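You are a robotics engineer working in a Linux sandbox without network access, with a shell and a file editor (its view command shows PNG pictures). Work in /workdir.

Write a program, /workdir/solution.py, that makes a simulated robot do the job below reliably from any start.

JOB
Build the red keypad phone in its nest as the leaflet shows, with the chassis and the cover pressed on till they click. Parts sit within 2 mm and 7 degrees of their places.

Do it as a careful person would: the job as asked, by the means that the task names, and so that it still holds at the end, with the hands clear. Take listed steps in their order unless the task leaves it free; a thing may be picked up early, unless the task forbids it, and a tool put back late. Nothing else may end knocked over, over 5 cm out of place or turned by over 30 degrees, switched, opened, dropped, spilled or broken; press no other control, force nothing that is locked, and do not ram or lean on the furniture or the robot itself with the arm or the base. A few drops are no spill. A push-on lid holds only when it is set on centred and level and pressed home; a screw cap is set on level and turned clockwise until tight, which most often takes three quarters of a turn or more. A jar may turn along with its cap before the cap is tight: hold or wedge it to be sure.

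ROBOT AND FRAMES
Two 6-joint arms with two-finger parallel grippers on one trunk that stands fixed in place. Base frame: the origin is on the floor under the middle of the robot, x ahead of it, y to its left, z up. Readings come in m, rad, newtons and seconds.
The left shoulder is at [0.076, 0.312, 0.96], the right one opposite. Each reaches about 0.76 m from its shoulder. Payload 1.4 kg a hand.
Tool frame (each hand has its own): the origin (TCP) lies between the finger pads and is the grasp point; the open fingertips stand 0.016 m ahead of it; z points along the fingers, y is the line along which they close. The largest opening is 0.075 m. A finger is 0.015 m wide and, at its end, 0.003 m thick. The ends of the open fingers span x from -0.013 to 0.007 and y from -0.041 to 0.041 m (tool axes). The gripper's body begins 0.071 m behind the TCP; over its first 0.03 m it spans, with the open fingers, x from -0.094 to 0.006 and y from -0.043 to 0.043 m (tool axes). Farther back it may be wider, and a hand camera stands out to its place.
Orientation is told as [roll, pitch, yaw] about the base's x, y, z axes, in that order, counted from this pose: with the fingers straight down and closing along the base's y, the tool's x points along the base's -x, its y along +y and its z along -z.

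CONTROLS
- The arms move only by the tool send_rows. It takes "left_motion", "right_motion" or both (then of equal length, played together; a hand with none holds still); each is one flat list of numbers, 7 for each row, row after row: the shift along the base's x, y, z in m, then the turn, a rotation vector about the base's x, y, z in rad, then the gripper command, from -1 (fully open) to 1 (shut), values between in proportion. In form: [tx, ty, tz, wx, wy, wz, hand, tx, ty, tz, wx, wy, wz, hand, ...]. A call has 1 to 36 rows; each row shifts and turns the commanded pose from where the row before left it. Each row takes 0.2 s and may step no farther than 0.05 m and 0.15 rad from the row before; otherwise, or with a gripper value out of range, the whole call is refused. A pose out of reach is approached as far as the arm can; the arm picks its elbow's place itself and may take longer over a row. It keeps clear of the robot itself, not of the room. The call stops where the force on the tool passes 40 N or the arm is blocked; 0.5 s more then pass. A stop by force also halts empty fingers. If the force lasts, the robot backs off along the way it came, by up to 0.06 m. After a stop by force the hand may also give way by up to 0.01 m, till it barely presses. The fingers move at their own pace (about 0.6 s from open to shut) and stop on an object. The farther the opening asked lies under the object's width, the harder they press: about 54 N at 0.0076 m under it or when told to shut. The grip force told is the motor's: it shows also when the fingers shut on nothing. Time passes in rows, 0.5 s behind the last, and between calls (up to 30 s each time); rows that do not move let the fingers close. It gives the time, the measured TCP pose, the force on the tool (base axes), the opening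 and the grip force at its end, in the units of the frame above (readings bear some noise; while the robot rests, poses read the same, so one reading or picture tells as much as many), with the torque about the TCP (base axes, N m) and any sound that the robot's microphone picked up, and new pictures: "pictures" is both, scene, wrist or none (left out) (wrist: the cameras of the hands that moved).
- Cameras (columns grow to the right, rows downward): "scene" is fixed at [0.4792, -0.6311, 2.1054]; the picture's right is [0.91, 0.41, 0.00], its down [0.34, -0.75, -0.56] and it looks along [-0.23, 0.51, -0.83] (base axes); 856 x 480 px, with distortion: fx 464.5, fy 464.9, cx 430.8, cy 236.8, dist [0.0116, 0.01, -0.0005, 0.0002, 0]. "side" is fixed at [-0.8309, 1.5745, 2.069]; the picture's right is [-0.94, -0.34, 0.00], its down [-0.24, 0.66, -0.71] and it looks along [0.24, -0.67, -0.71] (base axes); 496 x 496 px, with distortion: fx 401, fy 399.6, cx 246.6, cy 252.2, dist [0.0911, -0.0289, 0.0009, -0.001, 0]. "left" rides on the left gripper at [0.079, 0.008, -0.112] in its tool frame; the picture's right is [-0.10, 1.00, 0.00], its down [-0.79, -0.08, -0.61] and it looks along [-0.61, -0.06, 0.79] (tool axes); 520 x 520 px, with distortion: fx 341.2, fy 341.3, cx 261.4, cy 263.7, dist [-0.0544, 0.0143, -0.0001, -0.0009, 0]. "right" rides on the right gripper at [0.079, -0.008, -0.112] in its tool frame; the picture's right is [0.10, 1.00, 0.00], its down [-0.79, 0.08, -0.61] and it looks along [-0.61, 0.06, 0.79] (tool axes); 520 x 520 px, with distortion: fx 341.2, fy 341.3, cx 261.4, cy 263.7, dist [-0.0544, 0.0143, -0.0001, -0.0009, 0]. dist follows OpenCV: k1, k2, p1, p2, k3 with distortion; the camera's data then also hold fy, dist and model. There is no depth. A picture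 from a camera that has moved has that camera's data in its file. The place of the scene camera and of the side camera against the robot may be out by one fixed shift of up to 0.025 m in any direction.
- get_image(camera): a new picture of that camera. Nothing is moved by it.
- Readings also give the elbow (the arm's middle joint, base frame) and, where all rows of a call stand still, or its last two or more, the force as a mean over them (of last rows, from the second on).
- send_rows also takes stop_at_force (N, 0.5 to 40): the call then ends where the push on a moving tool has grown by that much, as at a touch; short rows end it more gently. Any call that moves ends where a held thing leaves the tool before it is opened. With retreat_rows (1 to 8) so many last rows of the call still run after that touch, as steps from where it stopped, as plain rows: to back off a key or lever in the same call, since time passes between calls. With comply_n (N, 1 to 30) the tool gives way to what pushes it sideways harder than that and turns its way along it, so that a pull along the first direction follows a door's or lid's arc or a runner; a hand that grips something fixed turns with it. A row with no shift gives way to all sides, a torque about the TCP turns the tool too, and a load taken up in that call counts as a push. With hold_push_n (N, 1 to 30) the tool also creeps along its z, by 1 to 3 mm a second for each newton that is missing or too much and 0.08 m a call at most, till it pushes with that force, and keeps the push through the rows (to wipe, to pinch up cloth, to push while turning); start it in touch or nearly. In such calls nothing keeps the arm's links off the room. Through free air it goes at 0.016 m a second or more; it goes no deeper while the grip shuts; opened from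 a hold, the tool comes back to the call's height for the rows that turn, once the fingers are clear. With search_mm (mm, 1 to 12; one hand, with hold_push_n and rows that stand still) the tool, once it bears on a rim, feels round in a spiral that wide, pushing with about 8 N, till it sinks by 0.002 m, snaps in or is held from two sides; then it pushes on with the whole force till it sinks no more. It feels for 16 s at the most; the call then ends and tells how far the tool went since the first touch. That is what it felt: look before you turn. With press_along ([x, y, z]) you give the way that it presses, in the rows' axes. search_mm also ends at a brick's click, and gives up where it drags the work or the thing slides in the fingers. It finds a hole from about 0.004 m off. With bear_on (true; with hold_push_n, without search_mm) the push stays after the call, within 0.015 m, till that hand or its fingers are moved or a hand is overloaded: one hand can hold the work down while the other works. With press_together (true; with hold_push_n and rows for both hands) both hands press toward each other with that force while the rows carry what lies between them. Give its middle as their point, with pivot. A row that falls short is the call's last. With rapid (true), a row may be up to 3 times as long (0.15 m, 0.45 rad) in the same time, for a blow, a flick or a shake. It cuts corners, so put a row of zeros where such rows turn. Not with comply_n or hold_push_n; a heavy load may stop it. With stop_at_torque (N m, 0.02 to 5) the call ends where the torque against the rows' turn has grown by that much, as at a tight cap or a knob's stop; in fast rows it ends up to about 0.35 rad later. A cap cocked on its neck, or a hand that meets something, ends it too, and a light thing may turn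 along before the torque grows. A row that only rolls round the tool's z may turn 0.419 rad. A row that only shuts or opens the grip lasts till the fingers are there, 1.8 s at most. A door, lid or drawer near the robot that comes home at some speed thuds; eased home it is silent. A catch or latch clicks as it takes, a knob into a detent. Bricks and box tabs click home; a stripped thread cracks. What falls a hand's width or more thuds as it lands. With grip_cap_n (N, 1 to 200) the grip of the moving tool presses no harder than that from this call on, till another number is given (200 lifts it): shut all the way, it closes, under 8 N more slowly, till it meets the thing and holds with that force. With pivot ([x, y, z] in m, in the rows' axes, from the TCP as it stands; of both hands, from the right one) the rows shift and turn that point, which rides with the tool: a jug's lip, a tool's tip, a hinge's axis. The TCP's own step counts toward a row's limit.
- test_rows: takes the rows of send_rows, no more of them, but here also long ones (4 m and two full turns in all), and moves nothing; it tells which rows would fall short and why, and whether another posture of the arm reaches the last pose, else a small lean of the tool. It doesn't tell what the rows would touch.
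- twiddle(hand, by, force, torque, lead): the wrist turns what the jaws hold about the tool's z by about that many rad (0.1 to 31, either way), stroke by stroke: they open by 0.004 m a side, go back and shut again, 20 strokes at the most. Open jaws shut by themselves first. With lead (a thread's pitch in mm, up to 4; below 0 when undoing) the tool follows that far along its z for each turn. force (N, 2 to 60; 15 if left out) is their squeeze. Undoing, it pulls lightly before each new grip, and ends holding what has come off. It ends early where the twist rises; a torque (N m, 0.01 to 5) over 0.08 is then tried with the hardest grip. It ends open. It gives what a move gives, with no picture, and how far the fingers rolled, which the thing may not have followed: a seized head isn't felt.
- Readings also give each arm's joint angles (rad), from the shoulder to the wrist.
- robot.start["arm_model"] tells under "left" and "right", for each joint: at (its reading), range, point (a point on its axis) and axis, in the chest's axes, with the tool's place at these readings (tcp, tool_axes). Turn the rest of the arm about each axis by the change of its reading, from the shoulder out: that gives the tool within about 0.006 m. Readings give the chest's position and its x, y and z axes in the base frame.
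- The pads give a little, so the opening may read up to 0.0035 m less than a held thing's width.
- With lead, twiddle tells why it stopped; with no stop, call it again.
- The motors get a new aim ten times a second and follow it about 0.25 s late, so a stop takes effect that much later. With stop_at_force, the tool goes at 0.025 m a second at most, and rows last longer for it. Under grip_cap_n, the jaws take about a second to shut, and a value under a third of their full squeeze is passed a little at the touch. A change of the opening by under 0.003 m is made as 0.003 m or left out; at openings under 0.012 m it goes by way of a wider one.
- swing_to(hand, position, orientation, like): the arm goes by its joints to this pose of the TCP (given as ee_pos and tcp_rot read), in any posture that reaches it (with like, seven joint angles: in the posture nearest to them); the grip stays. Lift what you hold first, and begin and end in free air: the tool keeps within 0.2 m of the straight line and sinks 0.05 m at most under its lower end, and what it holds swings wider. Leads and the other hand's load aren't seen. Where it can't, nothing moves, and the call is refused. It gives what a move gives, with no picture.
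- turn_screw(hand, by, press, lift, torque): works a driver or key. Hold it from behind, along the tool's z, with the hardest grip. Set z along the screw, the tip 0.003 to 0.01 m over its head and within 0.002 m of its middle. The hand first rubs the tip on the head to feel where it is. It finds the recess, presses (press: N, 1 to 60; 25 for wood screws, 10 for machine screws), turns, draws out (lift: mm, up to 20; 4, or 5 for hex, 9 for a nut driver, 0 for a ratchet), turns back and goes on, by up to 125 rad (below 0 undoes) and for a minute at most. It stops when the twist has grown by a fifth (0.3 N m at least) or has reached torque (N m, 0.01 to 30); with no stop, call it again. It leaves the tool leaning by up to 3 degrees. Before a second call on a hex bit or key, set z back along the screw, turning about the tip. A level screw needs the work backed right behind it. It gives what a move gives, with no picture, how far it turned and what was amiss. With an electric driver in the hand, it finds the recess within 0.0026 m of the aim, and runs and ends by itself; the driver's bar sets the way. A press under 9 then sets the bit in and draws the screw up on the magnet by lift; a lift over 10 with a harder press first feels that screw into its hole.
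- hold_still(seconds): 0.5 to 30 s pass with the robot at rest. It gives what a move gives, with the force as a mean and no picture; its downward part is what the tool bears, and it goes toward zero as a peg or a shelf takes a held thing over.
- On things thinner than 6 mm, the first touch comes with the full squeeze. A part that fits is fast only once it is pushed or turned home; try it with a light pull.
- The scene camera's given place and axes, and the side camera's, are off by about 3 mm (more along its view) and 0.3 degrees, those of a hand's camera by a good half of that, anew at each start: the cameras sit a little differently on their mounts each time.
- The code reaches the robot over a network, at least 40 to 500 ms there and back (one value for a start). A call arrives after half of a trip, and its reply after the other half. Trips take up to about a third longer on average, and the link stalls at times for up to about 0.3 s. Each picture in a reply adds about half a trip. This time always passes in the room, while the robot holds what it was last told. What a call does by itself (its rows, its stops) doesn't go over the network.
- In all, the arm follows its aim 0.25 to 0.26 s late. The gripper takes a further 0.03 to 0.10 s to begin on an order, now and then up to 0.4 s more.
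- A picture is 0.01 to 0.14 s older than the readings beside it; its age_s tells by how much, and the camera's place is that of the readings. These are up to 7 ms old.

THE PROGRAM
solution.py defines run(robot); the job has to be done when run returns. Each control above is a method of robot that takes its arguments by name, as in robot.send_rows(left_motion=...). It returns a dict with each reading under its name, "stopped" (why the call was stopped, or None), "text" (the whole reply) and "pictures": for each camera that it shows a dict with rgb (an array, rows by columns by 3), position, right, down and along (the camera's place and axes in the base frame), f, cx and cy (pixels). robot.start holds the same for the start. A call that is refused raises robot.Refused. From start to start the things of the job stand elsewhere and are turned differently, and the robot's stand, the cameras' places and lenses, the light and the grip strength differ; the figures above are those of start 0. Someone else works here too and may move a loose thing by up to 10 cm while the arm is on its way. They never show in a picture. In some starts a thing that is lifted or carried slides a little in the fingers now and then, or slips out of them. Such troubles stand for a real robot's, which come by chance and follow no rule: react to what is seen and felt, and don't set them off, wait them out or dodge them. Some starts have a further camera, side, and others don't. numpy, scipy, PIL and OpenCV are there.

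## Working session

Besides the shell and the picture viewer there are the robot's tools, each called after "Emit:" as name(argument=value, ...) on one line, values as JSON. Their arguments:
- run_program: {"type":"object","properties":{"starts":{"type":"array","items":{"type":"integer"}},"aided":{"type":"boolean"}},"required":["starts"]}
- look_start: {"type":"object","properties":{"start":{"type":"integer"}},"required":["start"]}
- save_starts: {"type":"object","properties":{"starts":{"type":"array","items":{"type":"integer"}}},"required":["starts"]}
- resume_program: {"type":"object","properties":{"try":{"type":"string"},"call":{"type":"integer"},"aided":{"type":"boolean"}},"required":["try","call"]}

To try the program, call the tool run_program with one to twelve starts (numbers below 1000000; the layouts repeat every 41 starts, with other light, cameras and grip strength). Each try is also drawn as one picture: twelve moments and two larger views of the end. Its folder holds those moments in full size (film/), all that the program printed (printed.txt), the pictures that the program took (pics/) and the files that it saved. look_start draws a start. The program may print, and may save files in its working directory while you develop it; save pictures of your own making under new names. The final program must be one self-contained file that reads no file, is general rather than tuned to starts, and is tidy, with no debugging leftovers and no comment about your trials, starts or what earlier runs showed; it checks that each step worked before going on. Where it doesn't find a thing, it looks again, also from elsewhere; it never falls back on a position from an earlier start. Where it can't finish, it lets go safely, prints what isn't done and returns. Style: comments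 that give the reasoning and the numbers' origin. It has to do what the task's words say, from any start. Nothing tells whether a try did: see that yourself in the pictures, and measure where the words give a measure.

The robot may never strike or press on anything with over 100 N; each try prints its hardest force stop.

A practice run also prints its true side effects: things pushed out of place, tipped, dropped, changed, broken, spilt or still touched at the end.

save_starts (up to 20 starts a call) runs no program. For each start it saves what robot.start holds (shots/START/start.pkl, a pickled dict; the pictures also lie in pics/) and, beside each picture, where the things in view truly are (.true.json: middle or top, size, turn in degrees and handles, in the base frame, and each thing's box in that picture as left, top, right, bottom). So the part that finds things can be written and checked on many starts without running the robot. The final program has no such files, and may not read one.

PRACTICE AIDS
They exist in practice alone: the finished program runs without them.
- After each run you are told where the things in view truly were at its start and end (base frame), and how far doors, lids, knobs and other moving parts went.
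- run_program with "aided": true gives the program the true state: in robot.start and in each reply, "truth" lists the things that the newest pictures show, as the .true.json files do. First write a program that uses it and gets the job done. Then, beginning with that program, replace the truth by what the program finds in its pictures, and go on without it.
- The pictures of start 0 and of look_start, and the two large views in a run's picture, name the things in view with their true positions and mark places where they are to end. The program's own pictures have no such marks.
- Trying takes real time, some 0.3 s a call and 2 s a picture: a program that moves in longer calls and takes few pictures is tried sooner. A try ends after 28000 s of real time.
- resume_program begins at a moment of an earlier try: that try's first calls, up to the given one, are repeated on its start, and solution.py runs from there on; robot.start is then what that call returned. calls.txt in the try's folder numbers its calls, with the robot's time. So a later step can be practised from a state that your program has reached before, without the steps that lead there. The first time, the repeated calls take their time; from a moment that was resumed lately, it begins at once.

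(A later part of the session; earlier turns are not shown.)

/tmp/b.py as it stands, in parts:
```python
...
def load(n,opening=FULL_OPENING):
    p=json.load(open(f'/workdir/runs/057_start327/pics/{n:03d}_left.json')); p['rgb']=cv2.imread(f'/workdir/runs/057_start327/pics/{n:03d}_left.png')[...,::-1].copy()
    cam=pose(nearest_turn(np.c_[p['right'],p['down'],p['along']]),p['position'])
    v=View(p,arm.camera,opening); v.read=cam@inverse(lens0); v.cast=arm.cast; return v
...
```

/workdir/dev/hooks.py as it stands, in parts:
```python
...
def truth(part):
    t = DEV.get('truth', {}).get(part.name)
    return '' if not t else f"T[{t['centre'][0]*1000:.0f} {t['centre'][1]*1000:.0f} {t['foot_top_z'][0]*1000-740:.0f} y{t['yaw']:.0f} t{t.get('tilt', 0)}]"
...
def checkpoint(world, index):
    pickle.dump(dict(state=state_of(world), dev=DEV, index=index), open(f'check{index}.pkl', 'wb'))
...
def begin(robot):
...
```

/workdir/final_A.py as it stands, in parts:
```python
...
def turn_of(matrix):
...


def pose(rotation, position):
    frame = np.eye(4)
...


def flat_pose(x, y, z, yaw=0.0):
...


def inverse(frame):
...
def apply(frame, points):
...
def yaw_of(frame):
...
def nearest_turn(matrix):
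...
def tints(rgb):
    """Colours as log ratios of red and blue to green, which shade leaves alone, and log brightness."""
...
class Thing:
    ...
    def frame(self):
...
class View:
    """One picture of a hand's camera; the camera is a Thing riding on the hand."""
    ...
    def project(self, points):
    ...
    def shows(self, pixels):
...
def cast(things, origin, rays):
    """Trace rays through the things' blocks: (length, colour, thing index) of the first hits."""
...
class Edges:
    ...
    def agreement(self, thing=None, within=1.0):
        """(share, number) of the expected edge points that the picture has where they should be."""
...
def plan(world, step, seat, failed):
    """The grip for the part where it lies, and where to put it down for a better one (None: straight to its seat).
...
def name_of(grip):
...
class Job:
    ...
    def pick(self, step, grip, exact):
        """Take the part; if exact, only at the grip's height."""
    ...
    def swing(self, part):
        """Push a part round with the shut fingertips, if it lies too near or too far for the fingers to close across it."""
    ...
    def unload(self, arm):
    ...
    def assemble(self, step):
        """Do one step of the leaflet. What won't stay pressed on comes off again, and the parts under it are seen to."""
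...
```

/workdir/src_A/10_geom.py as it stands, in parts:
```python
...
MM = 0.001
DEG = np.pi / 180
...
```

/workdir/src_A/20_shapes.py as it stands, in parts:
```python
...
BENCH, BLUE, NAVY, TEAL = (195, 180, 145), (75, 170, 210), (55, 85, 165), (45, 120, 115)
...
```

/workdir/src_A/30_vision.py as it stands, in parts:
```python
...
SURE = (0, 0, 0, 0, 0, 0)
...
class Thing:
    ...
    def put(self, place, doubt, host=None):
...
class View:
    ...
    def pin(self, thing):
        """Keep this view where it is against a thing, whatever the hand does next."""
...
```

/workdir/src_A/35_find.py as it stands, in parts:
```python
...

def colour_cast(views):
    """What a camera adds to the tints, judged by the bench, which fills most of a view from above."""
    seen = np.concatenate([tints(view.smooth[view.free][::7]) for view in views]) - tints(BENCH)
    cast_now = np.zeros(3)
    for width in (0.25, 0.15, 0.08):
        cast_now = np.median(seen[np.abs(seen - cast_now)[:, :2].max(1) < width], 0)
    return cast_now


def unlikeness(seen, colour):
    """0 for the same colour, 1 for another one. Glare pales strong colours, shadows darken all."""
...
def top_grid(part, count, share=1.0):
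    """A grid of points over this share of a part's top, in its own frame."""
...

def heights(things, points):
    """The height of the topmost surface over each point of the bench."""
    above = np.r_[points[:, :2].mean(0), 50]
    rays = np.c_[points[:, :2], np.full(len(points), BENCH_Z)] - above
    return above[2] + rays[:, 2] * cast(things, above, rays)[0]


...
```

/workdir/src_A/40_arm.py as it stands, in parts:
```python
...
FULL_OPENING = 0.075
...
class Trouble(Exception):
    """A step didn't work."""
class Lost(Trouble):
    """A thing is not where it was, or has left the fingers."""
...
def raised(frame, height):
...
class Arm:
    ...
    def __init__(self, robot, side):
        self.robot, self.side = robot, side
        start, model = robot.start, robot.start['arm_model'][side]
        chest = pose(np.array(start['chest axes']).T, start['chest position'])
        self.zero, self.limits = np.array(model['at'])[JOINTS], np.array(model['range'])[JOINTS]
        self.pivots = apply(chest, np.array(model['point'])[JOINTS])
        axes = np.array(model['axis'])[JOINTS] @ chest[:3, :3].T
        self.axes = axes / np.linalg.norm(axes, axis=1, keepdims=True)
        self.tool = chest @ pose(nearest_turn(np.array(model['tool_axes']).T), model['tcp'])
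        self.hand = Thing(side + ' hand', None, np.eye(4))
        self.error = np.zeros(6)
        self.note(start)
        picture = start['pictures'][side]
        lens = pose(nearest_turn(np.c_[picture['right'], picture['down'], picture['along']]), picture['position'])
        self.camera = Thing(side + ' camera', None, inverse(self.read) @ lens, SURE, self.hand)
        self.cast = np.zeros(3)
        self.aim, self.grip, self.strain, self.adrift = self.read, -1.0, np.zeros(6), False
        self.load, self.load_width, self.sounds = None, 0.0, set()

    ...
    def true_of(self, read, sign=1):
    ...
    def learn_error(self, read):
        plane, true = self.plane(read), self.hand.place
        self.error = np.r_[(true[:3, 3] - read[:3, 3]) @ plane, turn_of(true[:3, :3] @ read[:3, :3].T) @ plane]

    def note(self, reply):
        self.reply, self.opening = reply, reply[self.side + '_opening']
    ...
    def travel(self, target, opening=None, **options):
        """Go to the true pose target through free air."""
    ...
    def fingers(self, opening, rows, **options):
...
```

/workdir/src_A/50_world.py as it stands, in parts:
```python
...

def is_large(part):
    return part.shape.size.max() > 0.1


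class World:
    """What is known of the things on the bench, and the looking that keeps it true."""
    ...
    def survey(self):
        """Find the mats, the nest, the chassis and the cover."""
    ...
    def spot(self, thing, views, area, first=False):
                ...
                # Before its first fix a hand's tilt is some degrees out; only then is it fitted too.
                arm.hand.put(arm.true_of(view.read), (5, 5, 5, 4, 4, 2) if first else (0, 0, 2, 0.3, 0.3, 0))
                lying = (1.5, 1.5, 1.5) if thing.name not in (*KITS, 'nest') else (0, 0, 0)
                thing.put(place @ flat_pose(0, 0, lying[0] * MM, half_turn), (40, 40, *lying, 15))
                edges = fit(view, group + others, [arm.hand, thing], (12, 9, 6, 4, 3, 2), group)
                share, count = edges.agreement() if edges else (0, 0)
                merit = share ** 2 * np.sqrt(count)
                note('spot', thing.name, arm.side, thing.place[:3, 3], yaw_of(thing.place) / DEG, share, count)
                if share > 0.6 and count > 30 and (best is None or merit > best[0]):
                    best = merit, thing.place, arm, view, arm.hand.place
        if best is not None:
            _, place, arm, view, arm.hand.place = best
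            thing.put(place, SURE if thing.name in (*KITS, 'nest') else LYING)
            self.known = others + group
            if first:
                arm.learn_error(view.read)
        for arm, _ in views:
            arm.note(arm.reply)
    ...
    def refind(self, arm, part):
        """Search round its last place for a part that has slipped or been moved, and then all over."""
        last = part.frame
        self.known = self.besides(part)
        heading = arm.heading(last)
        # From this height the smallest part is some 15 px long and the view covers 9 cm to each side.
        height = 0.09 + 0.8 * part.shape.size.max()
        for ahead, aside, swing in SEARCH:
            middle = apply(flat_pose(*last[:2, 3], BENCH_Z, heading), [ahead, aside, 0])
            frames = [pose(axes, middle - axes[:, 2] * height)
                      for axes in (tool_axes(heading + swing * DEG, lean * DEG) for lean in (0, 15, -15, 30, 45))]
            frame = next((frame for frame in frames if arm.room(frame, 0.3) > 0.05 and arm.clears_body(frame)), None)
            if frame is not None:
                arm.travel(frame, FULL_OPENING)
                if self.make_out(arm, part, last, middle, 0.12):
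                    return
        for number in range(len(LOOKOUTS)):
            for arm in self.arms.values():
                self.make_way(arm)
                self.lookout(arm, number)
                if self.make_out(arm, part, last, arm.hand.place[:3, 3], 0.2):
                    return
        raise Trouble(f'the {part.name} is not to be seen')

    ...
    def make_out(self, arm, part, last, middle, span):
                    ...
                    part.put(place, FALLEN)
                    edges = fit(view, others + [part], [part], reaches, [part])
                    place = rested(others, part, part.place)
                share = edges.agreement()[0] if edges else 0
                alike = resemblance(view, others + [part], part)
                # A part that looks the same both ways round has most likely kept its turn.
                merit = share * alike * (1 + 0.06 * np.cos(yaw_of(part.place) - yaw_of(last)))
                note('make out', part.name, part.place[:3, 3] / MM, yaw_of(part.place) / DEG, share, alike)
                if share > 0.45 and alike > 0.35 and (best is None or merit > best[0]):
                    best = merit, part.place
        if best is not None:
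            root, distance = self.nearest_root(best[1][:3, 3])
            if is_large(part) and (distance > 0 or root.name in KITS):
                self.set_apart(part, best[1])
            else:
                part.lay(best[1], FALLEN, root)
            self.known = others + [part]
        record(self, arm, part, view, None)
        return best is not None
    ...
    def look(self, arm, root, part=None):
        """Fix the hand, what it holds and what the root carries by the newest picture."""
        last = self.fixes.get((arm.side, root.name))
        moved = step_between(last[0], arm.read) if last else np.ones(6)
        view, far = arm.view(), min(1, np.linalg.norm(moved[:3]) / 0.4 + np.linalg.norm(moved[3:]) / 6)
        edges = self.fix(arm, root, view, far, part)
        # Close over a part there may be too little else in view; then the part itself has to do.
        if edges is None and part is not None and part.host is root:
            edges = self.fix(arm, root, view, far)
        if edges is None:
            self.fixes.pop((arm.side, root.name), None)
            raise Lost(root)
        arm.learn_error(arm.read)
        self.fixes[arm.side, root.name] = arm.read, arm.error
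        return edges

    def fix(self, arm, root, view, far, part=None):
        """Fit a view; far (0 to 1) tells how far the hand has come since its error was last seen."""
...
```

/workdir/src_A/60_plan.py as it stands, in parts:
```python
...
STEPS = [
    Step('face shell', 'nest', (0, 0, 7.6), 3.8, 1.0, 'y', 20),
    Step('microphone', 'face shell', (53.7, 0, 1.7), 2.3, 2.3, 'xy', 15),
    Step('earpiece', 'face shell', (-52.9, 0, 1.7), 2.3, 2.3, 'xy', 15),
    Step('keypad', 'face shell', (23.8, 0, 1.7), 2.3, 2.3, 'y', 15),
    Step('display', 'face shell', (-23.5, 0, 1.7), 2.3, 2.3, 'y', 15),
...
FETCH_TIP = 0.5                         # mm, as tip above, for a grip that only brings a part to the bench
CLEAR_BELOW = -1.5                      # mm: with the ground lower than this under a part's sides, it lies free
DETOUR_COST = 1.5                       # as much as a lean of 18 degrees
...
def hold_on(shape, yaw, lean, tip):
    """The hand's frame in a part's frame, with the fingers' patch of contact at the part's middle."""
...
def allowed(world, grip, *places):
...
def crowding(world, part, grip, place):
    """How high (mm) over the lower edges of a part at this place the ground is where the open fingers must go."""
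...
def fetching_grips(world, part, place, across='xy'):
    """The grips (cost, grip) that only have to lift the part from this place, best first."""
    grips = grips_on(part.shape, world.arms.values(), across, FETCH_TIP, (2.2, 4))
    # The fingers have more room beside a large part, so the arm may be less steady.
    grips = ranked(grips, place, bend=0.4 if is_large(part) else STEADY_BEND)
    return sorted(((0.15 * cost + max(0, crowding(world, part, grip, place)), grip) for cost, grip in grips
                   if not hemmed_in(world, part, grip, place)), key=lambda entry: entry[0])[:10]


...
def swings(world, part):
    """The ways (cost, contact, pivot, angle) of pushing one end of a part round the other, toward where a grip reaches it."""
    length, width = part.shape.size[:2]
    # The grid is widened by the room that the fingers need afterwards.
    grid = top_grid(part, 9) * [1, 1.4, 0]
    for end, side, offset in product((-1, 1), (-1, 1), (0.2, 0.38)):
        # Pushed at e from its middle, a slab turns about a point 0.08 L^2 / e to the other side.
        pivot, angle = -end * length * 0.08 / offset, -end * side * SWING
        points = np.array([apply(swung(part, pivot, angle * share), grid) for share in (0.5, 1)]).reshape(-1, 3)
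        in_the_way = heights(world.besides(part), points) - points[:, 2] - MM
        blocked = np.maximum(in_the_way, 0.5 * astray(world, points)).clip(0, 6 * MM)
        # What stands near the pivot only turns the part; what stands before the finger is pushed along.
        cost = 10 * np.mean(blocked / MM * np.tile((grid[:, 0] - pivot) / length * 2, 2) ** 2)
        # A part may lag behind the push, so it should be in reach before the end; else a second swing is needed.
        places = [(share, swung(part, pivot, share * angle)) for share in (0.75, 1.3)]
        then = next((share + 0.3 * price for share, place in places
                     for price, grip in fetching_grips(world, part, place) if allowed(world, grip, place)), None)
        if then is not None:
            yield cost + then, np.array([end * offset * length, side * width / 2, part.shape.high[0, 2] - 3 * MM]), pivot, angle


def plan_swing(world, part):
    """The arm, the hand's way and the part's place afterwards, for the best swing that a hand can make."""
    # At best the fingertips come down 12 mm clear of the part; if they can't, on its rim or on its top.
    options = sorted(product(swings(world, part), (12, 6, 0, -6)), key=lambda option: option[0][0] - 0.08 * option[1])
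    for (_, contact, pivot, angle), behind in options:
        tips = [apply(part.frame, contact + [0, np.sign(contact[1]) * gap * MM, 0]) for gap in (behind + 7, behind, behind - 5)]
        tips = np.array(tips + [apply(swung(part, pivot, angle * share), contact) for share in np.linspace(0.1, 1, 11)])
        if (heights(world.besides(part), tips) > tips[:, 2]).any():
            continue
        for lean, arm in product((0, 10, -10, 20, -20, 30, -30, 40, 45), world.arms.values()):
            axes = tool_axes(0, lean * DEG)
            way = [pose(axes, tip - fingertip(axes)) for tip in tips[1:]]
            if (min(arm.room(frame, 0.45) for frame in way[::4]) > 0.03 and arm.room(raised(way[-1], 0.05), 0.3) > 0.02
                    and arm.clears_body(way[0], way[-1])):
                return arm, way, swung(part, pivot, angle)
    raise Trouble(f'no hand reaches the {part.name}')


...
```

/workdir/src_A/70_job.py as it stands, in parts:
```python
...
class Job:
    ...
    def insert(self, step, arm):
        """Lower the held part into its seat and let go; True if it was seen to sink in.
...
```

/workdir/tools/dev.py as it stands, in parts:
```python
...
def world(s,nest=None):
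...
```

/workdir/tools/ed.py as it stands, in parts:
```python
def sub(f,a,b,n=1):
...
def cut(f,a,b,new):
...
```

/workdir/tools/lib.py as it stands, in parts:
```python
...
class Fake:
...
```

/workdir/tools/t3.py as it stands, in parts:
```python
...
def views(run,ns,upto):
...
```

Emit:
run_program(starts=[22])

```text
start 22: the program ran to its end; ended at 24 s after 95 calls; force stops 0; side effects: none; picture: runs/059_start22/film.png
truly, at the start (base frame, m): face shell middle [0.236, 0.202, 0.755], turned -95.0 degrees; earpiece middle [0.469, 0.222, 0.752], turned -95.0 degrees; display middle [0.403, 0.228, 0.752], turned -95.0 degrees; keypad middle [0.395, 0.145, 0.752], turned -95.0 degrees; microphone middle [0.461, 0.139, 0.752], turned -95.0 degrees; main board middle [0.322, 0.194, 0.751], turned -95.0 degrees; camera middle [0.496, -0.159, 0.753], turned -88.0 degrees; torch lamp middle [0.498, -0.203, 0.753], turned -88.0 degrees; loudspeaker middle [0.434, -0.286, 0.753], turned -88.0 degrees; vibration motor middle [0.5, -0.247, 0.753], turned -88.0 degrees; small battery middle [0.429, -0.172, 0.753], turned -88.0 degrees; aerial middle [0.431, -0.234, 0.753], turned -88.0 degrees; test card middle [0.502, -0.291, 0.75], turned -88.0 degrees; chassis middle [0.189, -0.112, 0.746], turned 90.0 degrees; battery cover middle [0.265, -0.274, 0.747], turned 17.0 degrees; blue parts mat middle [0.379, -0.231, 0.745], turned -88.0 degrees
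truly, at the end (base frame, m): face shell middle [0.236, 0.202, 0.755], turned -95.0 degrees; earpiece middle [0.469, 0.222, 0.752], turned -95.0 degrees; display middle [0.403, 0.228, 0.752], turned -95.0 degrees; keypad middle [0.395, 0.145, 0.752], turned -95.0 degrees; microphone middle [0.461, 0.139, 0.752], turned -95.0 degrees; main board middle [0.322, 0.194, 0.751], turned -95.0 degrees; camera middle [0.496, -0.159, 0.753], turned -88.0 degrees; torch lamp middle [0.498, -0.203, 0.753], turned -88.0 degrees; loudspeaker middle [0.434, -0.286, 0.753], turned -88.0 degrees; vibration motor middle [0.5, -0.247, 0.753], turned -88.0 degrees; small battery middle [0.429, -0.172, 0.753], turned -88.0 degrees; aerial middle [0.431, -0.234, 0.753], turned -88.0 degrees; test card middle [0.502, -0.291, 0.75], turned -88.0 degrees; chassis middle [0.189, -0.112, 0.746], turned 90.0 degrees; battery cover middle [0.265, -0.274, 0.747], turned 17.0 degrees; thumb nut middle [0.269, 0.394, 0.747], turned -90.0 degrees
left hand would fall short: row 13, 14, 15, 16, 17, 18 (row 13: the arm would meet the robot's body; short by 0.011 m and 0.0 rad; no clear posture reaches the last pose from here)
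left hand would fall short: row 13, 14, 15, 16, 17, 18 (row 13: the arm would meet the robot's body; short by 0.005 m and 0.0 rad; no clear posture reaches the last pose from here)
left -0.11     0 260>170b 260>170b 230>150b 160>140b
left -0.11    45 260>210b 260>200b 260>190b 190>180b
left -0.11    90    --        --        --        --    
left -0.11   135    --        --        --        --    
left -0.11   180 260>260b 250>240b   body       --    
left -0.11  -135   body    260>260b 240>230b   body   
left -0.11   -90 260>230b 260>210b 200>190b   body   
left -0.11   -45 260>220b 260>200b 200>190b   body   
left -0.02     0 260>170b 260>170b 260>150b 230>140b
left -0.02    45 260>210b 260>200b 260>190b 250>180b
left -0.02    90    --        --        --        --    
left -0.02   135    --        --        --        --    
left -0.02   180 260>260b   body      body       --    
left -0.02  -135   body    260>260b 260>230b 240>190b
left -0.02   -90 260>230b 260>210b 260>190b 220>180b
left -0.02   -45 260>220b 260>200b 260>190b 220>180b
right -0.11     0 260>170b 260>170b 260>150b 260>140b
right -0.11    45 260>210b 260>200b 260>190b 260>180b
right -0.11    90 260>230b 260>210b 260>190b 260>180b
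right -0.11   135   body    260>260b 260>230b 260>190b
right -0.11   180   body      body       --        --    
right -0.11  -135    --        --        --        --    
right -0.11   -90    --        --     260>230j 260>180b
right -0.11   -45 260>210b 260>200b 260>190b 260>180b
right -0.02     0 260>170b 260>170b 260>150b 250>140b
right -0.02    45 260>220b 260>200b 260>190b 250>180b
right -0.02    90 260>230b 260>210b 260>190b 250>180b
right -0.02   135   body    260>260b 260>230b 260>190b
right -0.02   180   body      body      body       --    
right -0.02  -135    --        --        --        --    
right -0.02   -90    --        --        --        --    
right -0.02   -45 260>210b 260>200b 260>190b 260>180b
[-0.5  0.0 -0.9] [ 0.5  0.0 -0.9]
```

```bash
cd /workdir && ls runs/057_start321/pics | grep png | tail -9 | tr '\n' ' '; python - <<'EOF'
import glob,cv2,numpy as np,os,json
fs=sorted(glob.glob('/workdir/runs/057_start321/pics/*.png'),key=lambda f:int(os.path.basename(f).split('_')[0]))[-6:]
ims=[]
for f in fs:
    im=np.ascontiguousarray(cv2.imread(f)[::-1,::-1]); j=json.load(open(f[:-3]+'json')); print(os.path.basename(f),j['position'],j['along'],j['age_s'])
    cv2.putText(im,os.path.basename(f)[:-4],(5,510),0,0.6,(0,255,255),2); ims.append(im)
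cv2.imwrite('/workdir/view/a.png',np.vstack([np.hstack(ims[:3]),np.hstack(ims[3:])]))
EOF
```

```text
913_right.png 914_right.png 915_right.png 916_right.png 923_left.png 948_left.png 950_left.png 952_left.png 954_left.png 916_right.png [0.4065, -0.0655, 0.9046] [-0.2031, 0.742, -0.6389] 0.039
923_left.png [0.5097, 0.1617, 0.8386] [0.9845, -0.0394, -0.1707] 0.029
948_left.png [0.4405, 0.1809, 0.9658] [0.8201, -0.3516, -0.4515] 0.033
950_left.png [0.4563, 0.1731, 0.9038] [0.9037, -0.3751, -0.2067] 0.033
952_left.png [0.3741, 0.2038, 0.9681] [0.8192, -0.3583, -0.4479] 0.024
954_left.png [0.4336, 0.0451, 0.9097] [0.8601, 0.4632, -0.2137] 0.033
```

View /workdir/view/a.png

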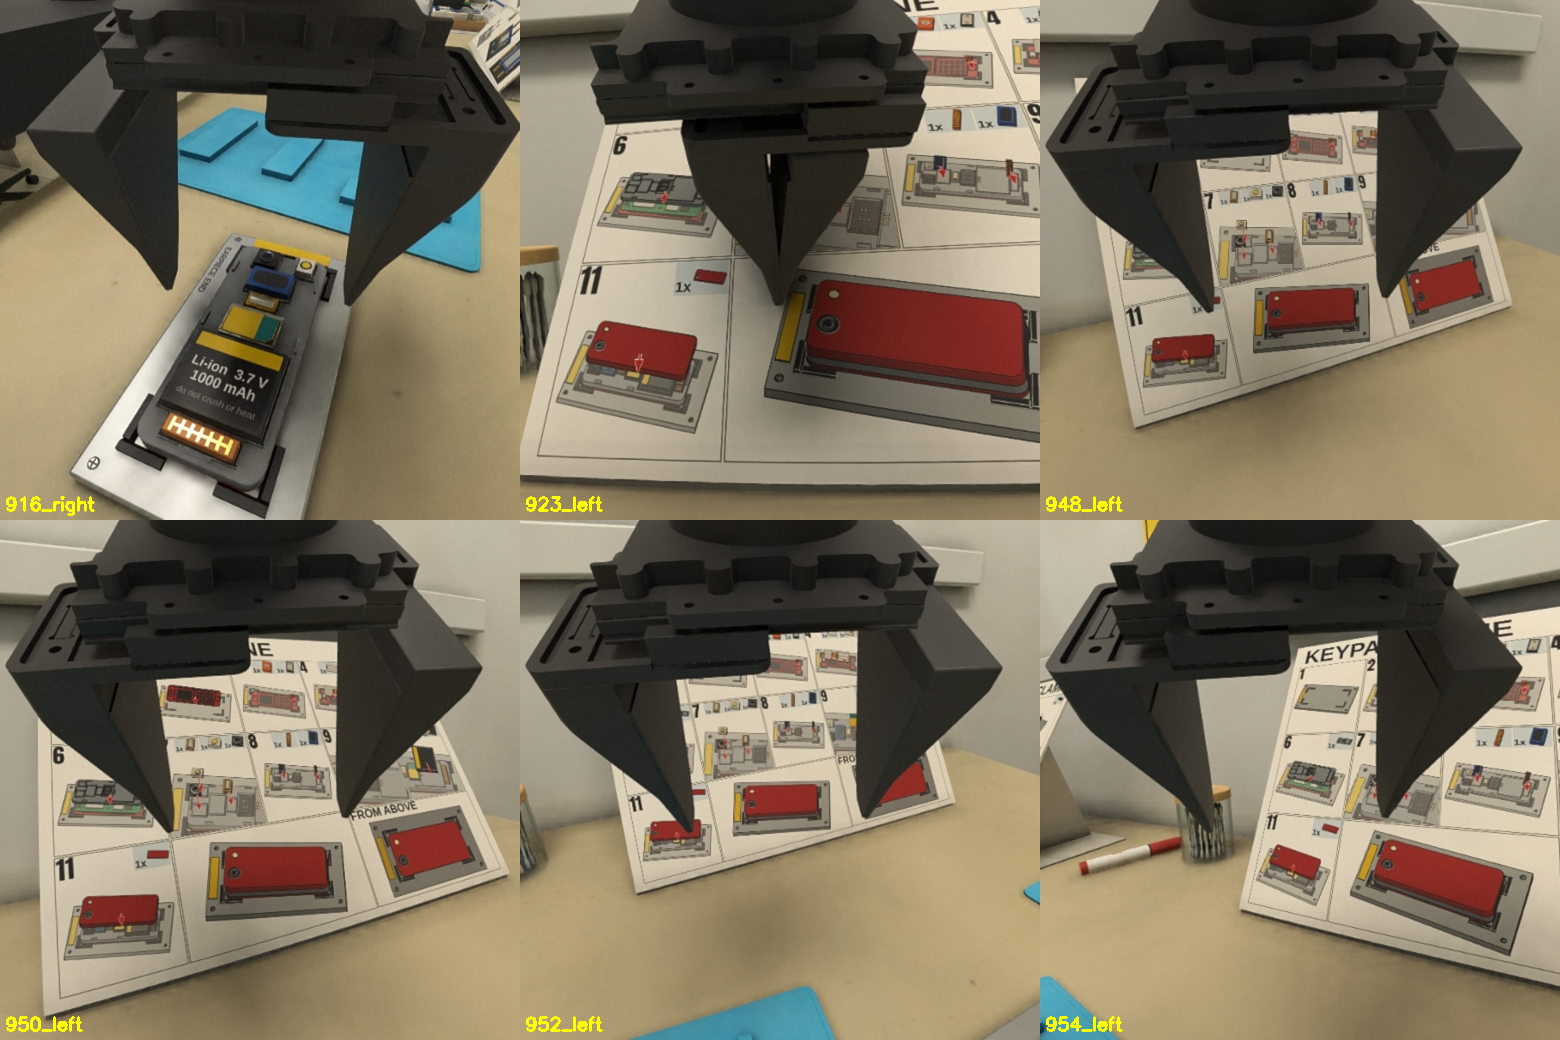

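```bash
cd /workdir && cat > /tmp/e.py <<'EOF'
from ed import *
# 1. the leaflet's pictures
sub('src/35_find.py', '''def heights(things, points):
''', '''def is_real(view, things, thing):
    """Whether the ground shows round a thing: the leaflet's pictures of it have paper round them."""
    half = thing.shape.size[:2] / 2
    rim = top_grid(thing, 12)[:, :2] / half
    rim = rim[np.abs(rim).max(1) > 0.99]
    ring = np.concatenate([rim * (half + gap * MM) for gap in (10, 18, 26)])
    spots, eye = apply(thing.frame, np.c_[ring, np.zeros(len(ring))]), view.camera.frame[:3, 3]
    _, colours, owner = cast(things, eye, spots - eye)
    pixels = view.project(spots)
    seen = tints(view.colours(pixels[None]).clip(0))[0] - view.cast
    alike = 1 - np.min([unlikeness(seen, colour) for colour in (colours, BENCH, BLUE)], 0)
    shown = view.shows(pixels) & (owner != things.index(thing))
    note('real', thing.name, thing.frame[:3, 3] / MM, alike[shown].mean() if shown.any() else -1, shown.sum())
    return alike[shown].sum() >= 0.4 * shown.sum()


def heights(things, points):
''')
sub('src/50_world.py', """                if share > 0.6 and count > 30 and (best is None or merit > best[0]):
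""", """                if share > 0.6 and count > 30 and (best is None or merit > best[0]) and is_real(view, group + others, thing):
""")
sub('src/50_world.py', """                if share > 0.45 and alike > 0.35 and (best is None or merit > best[0]):
                    best = merit, part.place
""", """                # Beyond the nest stands the leaflet, with the large parts printed at about their size.
                printed = is_large(part) and part.place[0, 3] > self['nest'].frame[0, 3] + 0.12
                if share > 0.45 and alike > 0.35 and (best is None or merit > best[0]):
                    if not printed or is_real(view, others + [part], part):
                        best = merit, part.place
""")
# 2. pictures of a hand that is still moving, and false fixes
cut('src/50_world.py', """        view, far = arm.view(), min(1, np.linalg.norm(moved[:3]) / 0.4""", """        arm.learn_error(arm.read)
        self.fixes[""", """        far = min(1, np.linalg.norm(moved[:3]) / 0.4 + np.linalg.norm(moved[3:]) / 6)
        error, places = arm.error, [(thing, thing.place) for thing in self.known]
        for attempt in range(3):
            view = arm.view()
            edges = self.fix(arm, root, view, far, part)
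            # Close over a part there may be too little else in view; then the part itself has to do.
            if edges is None and part is not None and part.host is root:
                edges = self.fix(arm, root, view, far)
            # A slow arm may still be moving at its picture; the hand's error then seems to jump, so it looks again at rest.
            if edges and (attempt or np.linalg.norm((arm.hand.place - arm.true_of(view.read))[:3, 3]) < 8 * MM):
                break
            for thing, place in places:
                thing.place = place
            # The last fix may have been a false one, so the third try starts from the hand's usual error.
            arm.error, far = (np.median(arm.errors[-40:], 0), 1) if attempt == 1 else (error, far)
            arm.fingers(None, 2)
        else:
            self.fixes.pop((arm.side, root.name), None)
            raise Lost(root)
""")
sub('src/40_arm.py', """        self.error = np.zeros(6)
""", """        self.error, self.errors = np.zeros(6), []
""")
sub('src/40_arm.py', """turn_of(true[:3, :3] @ read[:3, :3].T) @ plane]
""", """turn_of(true[:3, :3] @ read[:3, :3].T) @ plane]
        self.errors.append(self.error)
""")
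sub('src/70_job.py', """            arm.travel(frame, FULL_OPENING)
            views.append(world.look(arm, world['nest'], part).view.pin(world[step.host]))
        return views
""", """            # If the nest can't be made out from one place, it may be from a little higher.
            for height in (0, 0.015):
                arm.travel(raised(frame, height), FULL_OPENING)
                with suppress(Lost):
                    views.append(world.look(arm, world['nest'], part).view.pin(world[step.host]))
                    break
        if not views:
            raise Lost(world['nest'])
        return views
""")
# 3. risers
sub('src/60_plan.py', """    # The fingers have more room beside a large part, so the arm may be less steady.
""", """    # Under a narrow part the riser is less than 3 mm narrower, which the pads take up: gripped too, it would bring the mat along.
    grips = [grip._replace(hold=hold_on(part.shape, grip.yaw * DEG, grip.lean * DEG, RISER_TIP * MM), leeway=(1, 1.6))
             if grip.width < 0.02 and crowding(world, part, grip, place) < CLEAR_BELOW else grip for grip in grips]
    # The fingers have more room beside a large part, so the arm may be less steady.
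""")
sub('src/60_plan.py', """CLEAR_BELOW = """, """RISER_TIP = 2.3                         # mm, the same for a narrow part on its riser
CLEAR_BELOW = """)
# 4. near the trunk
sub('src/60_plan.py', """        then = next((share + 0.3 * price for share, place in places
                     for price, grip in fetching_grips(world, part, place) if allowed(world, grip, place)), None)
        if then is not None:
""", """        # If it stays out of reach, the swing should at least bring it nearer to the middle of the bench.
        gain = abs(part.frame[0, 3] - world['nest'].frame[0, 3]) - abs(places[0][1][0, 3] - world['nest'].frame[0, 3])
        then = next((share + 0.3 * price for share, place in places
                     for price, grip in fetching_grips(world, part, place) if allowed(world, grip, place)),
                    3 - 30 * gain if gain > 0.01 else None)
        if then is not None:
""")
sub('src/60_plan.py', "(12, 6, 0, -6))", "(12, 6, 0, -6, -14, -22))")
sub('src/60_plan.py', "(0, 10, -10, 20, -20, 30, -30, 40, 45), world.arms.values()):", "(0, 10, -10, 20, -20, 30, -30, 40, -40, 45), world.arms.values()):")
EOF
PYTHONPATH=tools:$PYTHONPATH python /tmp/e.py; sed -n '/def look(self, arm, root/,/def fix/p' src/50_world.py
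cat > /tmp/c.py <<'EOF'
import sys,os; sys.path.insert(0,'/workdir/tools')
import lib
from lib import *
lib.note=lambda *a: print('  ',*a) if a[0]=='real' else None
for s in sys.argv[1:]:
    run=f'/workdir/runs/057_start{s}/pics'
    st=pickle.load(open(f'/workdir/shots/{s}/start.pkl' if os.path.exists(f'/workdir/shots/{s}') else f'/workdir/shots/{int(s)%41}/start.pkl','rb'))
    W=World(Fake(st)); print(s)
    for side,arm in W.arms.items():
        j=json.load(open(f'{run}/000_{side}.json')); arm.lens0=arm.camera.place
        arm.files=sorted(glob.glob(f'{run}/*_{side}.png'))[1:]
    def lookout(arm,number):
        if number>2: raise Trouble('more')
        f=arm.files[number]; p=json.load(open(f[:-3]+'json')); p['rgb']=cv2.imread(f)[...,::-1].copy()
        cam=pose(nearest_turn(np.c_[p['right'],p['down'],p['along']]),p['position'])
        v=View(p,arm.camera,FULL_OPENING); v.read=arm.read=cam@inverse(arm.lens0); v.cast=arm.cast; return v
    W.lookout=lookout; W.make_way=lambda a:None
    try: W.survey()
    except Trouble as e: print('   trouble',e)
    print('  =>',[(n[:4],(W[n].frame[:2,3]/MM).round()) for n in ('nest','chassis','battery cover')],flush=True)
EOF
(OMP_NUM_THREADS=1 timeout 100 python /tmp/c.py 321 309 300 > /tmp/c1.txt 2>&1 &) ; OMP_NUM_THREADS=1 timeout 100 python /tmp/c.py 324 327 330 > /tmp/c2.txt 2>&1; sleep 2; cat /tmp/c1.txt /tmp/c2.txt
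```

```text
    def look(self, arm, root, part=None):
        """Fix the hand, what it holds and what the root carries by the newest picture."""
        last = self.fixes.get((arm.side, root.name))
        moved = step_between(last[0], arm.read) if last else np.ones(6)
        far = min(1, np.linalg.norm(moved[:3]) / 0.4 + np.linalg.norm(moved[3:]) / 6)
        error, places = arm.error, [(thing, thing.place) for thing in self.known]
        for attempt in range(3):
            view = arm.view()
            edges = self.fix(arm, root, view, far, part)
            # Close over a part there may be too little else in view; then the part itself has to do.
            if edges is None and part is not None and part.host is root:
                edges = self.fix(arm, root, view, far)
            # A slow arm may still be moving at its picture; the hand's error then seems to jump, so it looks again at rest.
            if edges and (attempt or np.linalg.norm((arm.hand.place - arm.true_of(view.read))[:3, 3]) < 8 * MM):
                break
            for thing, place in places:
                thing.place = place
            # The last fix may have been a false one, so the third try starts from the hand's usual error.
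            arm.error, far = (np.median(arm.errors[-40:], 0), 1) if attempt == 1 else (error, far)
            arm.fingers(None, 2)
        else:
            self.fixes.pop((arm.side, root.name), None)
            raise Lost(root)
        arm.learn_error(arm.read)
        self.fixes[arm.side, root.name] = arm.read, arm.error
        return edges

    def fix(self, arm, root, view, far, part=None):
321
   real left mat [366.45 235.32 740.  ] 0.9908223 118
   real left mat [368.57 233.19 740.  ] 0.9838863 72
   real right mat [ 355.41 -192.47  740.  ] 0.8366024 112
   real right mat [ 357.69 -193.66  740.  ] 0.88156337 76
   real nest [381.32  15.32 740.  ] 0.9935357 110
   real nest [384.43  15.42 740.  ] 0.96942794 101
   real chassis [ 365.22 -327.67  741.04] 0.96906996 131
   real battery cover [661.98  95.18 741.42] 0.43851033 87
   real battery cover [662.33  95.34 741.4 ] 0.44172883 87
   real battery cover [183.04 -55.22 741.2 ] 0.6467845 129
  => [('nest', array([384.,  15.])), ('chas', array([ 365., -328.])), ('batt', array([183., -55.]))]
309
   real left mat [341.77 188.9  740.  ] 0.93150777 115
   real left mat [345.21 193.17 740.  ] 0.972303 73
   real right mat [ 375.55 -232.07  740.  ] 0.84394044 107
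   real right mat [ 377.56 -226.97  740.  ] 0.91985637 78
   real nest [381.55 -39.8  740.  ] 0.9704543 81
   real nest [384.29 -38.83 740.  ] 0.9970698 85
   real nest [384.6  -36.67 740.  ] 0.91303366 128
   trouble more
  => [('nest', array([385., -37.])), ('chas', array([138.,  65.])), ('batt', array([0., 0.]))]
324
   real left mat [442.09 163.01 740.  ] 0.9896187 105
   real right mat [ 488.99 -347.69  740.  ] 0.93439484 96
   real nest [484.64 -90.99 740.  ] 0.9743688 106
   real nest [484.89 -91.06 740.  ] 0.92593914 120
   real chassis [ 395.92 -297.65  741.69] 0.9416046 130
   real chassis [ 395.55 -297.06  741.92] 0.96580297 76
   real battery cover [ 586.48 -160.08  741.45] 0.9626146 107
   real battery cover [ 588.28 -161.5   741.22] 0.90535295 129
  => [('nest', array([485., -91.])), ('chas', array([ 396., -297.])), ('batt', array([ 588., -161.]))]
327
   real left mat [424.28 190.23 740.  ] 0.99676484 82
   real right mat [ 415.92 -252.01  740.  ] 0.78533727 81
   real right mat [ 413.45 -250.81  740.  ] 0.8819679 100
   real nest [434.51 -35.62 740.  ] 0.9963078 106
   real nest [433.3  -39.67 740.  ] 0.9909961 125
   real nest [434.53 -37.76 740.  ] 0.98804295 78
   real chassis [ 286.9  -111.01  741.22] 0.9448092 129
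   real chassis [ 289.22 -110.43  741.25] 0.9295811 95
   real battery cover [ 382.88 -377.61  741.06] 0.93594176 131
  => [('nest', array([435., -38.])), ('chas', array([ 289., -110.])), ('batt', array([ 383., -378.]))]
```

```bash
cd /workdir && cat > /tmp/e.py <<'EOF'
from ed import *
sub('src/35_find.py', '''    """Whether the ground shows round a thing: the leaflet's pictures of it have paper round them."""
    half = thing.shape.size[:2] / 2
''', '''    """Whether a thing is not one of the leaflet's pictures, which have paper round them in place of the ground."""
    if thing.frame[0, 3] < LEAFLET_X or not is_large(thing):
        return True
    half = thing.shape.size[:2] / 2
''')
sub('src/35_find.py', '''    note('real', thing.name, thing.frame[:3, 3] / MM, alike[shown].mean() if shown.any() else -1, shown.sum())
    return alike[shown].sum() >= 0.4 * shown.sum()
''', '''    note('real', thing.name, thing.frame[:3, 3] / MM, alike[shown].mean(), [round(float((alike[shown] > k).mean()), 2) for k in (0.5, 0.6, 0.7, 0.8)], shown.sum())
    return (alike[shown] > 0.7).sum() >= 0.5 * shown.sum()
''')
sub('src/35_find.py', '''def colour_cast(views):
''', '''LEAFLET_X = 0.56                        # m: the leaflet stands behind the work, farther off than this


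def is_large(part):
    return part.shape.size.max() > 0.1


def colour_cast(views):
''')
sub('src/50_world.py', '''def is_large(part):
    return part.shape.size.max() > 0.1


''', '')
sub('src/50_world.py', """                # Beyond the nest stands the leaflet, with the large parts printed at about their size.
                printed = is_large(part) and part.place[0, 3] > self['nest'].frame[0, 3] + 0.12
                if share > 0.45 and alike > 0.35 and (best is None or merit > best[0]):
                    if not printed or is_real(view, others + [part], part):
                        best = merit, part.place
""", """                if share > 0.45 and alike > 0.35 and (best is None or merit > best[0]) and is_real(view, others + [part], part):
                    best = merit, part.place
""")
sub('src/50_world.py', """        else:
            self.fixes.pop((arm.side, root.name), None)
            raise Lost(root)
""", """        else:
            self.fixes.pop((arm.side, root.name), None)
            raise Lost(root)
""")
sub('src/50_world.py', """            for thing, place in places:
                thing.place = place
""", """            note('   again', attempt, edges and edges.agreement(), (arm.hand.place - arm.true_of(view.read))[:3, 3] / MM, far)
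            for thing, place in places:
                thing.place = place
""")
EOF
PYTHONPATH=tools:$PYTHONPATH python /tmp/e.py
cat > dev/exp23.py <<'EOF'
def run(robot):
    job, index = begin(robot)
    W = job.world
    try:
        W.survey()
        checkpoint(W, 0)
        print([(n[:4], (W[n].frame[:2, 3] / MM).round(), round(yaw_of(W[n].frame) / DEG)) for n in ('nest', 'chassis', 'battery cover')])
        near = [step for step in (STEPS[6], STEPS[14]) if not 0.215 < W[step.part].frame[0, 3] < 0.62]
        if not near:
            for i in range(3):
                checkpoint(W, i); job.assemble(STEPS[i])
            print('done 3')
        for step in near:
            W['face shell'].put(flat_pose(0, 0, 0.0076), SURE, W['nest'])
            part = W[step.part]
            seat = W['nest'].frame @ flat_pose(0, 0, 0.0126 if step.part == 'chassis' else 0.021)
            for k in range(5):
                grip, stage = plan(W, step, seat, [])
                note('plan', step.part, part.frame[:2, 3] / MM, yaw_of(part.frame) / DEG, grip and name_of(grip), None if stage is None else stage[:2, 3] / MM)
                if grip is not None: break
                job.swing(part)
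            print(step.part, 'swings', k, grip and name_of(grip))
            if grip:
                job.arm, job.grip = grip.arm, grip
                job.pick(step, grip, exact=stage is None)
                job.unload(grip.arm)
                note('unloaded', truth(part))
    except Exception: print(''.join(traceback.format_exc().splitlines(True)[-5:]))
EOF
./build.sh "most=2500, clock=430" exp23; sed -i "s/    try: W.survey()/    W0=W.find; W.find=lambda t,*a,**k: None if t.name in ('nest','chassis') else W0(t,*a,**k)\n    try: W.survey()/" /tmp/c.py; (OMP_NUM_THREADS=1 timeout 60 python /tmp/c.py 321 > /tmp/c1.txt 2>&1 &) ; OMP_NUM_THREADS=1 timeout 60 python /tmp/c.py 330 > /tmp/c2.txt 2>&1; sleep 3; cat /tmp/c1.txt /tmp/c2.txt
```

```text
321
   real battery cover [661.98  95.18 741.42] 0.43851033 [0.41, 0.02, 0.02, 0.01] 87
   real battery cover [662.33  95.34 741.4 ] 0.44172883 [0.39, 0.02, 0.02, 0.02] 87
   real battery cover [669.07 114.13 741.4 ] 0.47792 [0.36, 0.01, 0.0, 0.0] 94
   real battery cover [668.97 113.77 741.39] 0.47537038 [0.37, 0.01, 0.0, 0.0] 93
   real battery cover [657.74  82.24 741.4 ] 0.387096 [0.36, 0.06, 0.06, 0.05] 80
   real battery cover [656.63  78.81 741.39] 0.37796357 [0.34, 0.08, 0.04, 0.03] 79
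  => [('nest', array([0., 0.])), ('chas', array([0., 0.])), ('batt', array([183., -55.]))]
330
   real battery cover [ 593.41 -301.14  741.22] 0.9873248 [1.0, 1.0, 1.0, 0.98] 63
   real battery cover [ 599.41 -303.72  740.9 ] 0.9403075 [1.0, 1.0, 0.99, 0.96] 116
  => [('nest', array([0., 0.])), ('chas', array([0., 0.])), ('batt', array([ 599., -304.]))]
```

```bash
cd /workdir && sed -i 's/(alike\[shown\] > 0.7).sum() >= 0.5 \* shown.sum()/(alike[shown] > 0.7).sum() >= 0.35 * shown.sum()/' src/35_find.py && ./build.sh "most=2500, clock=400" exp23
```

```text
(no output)
```

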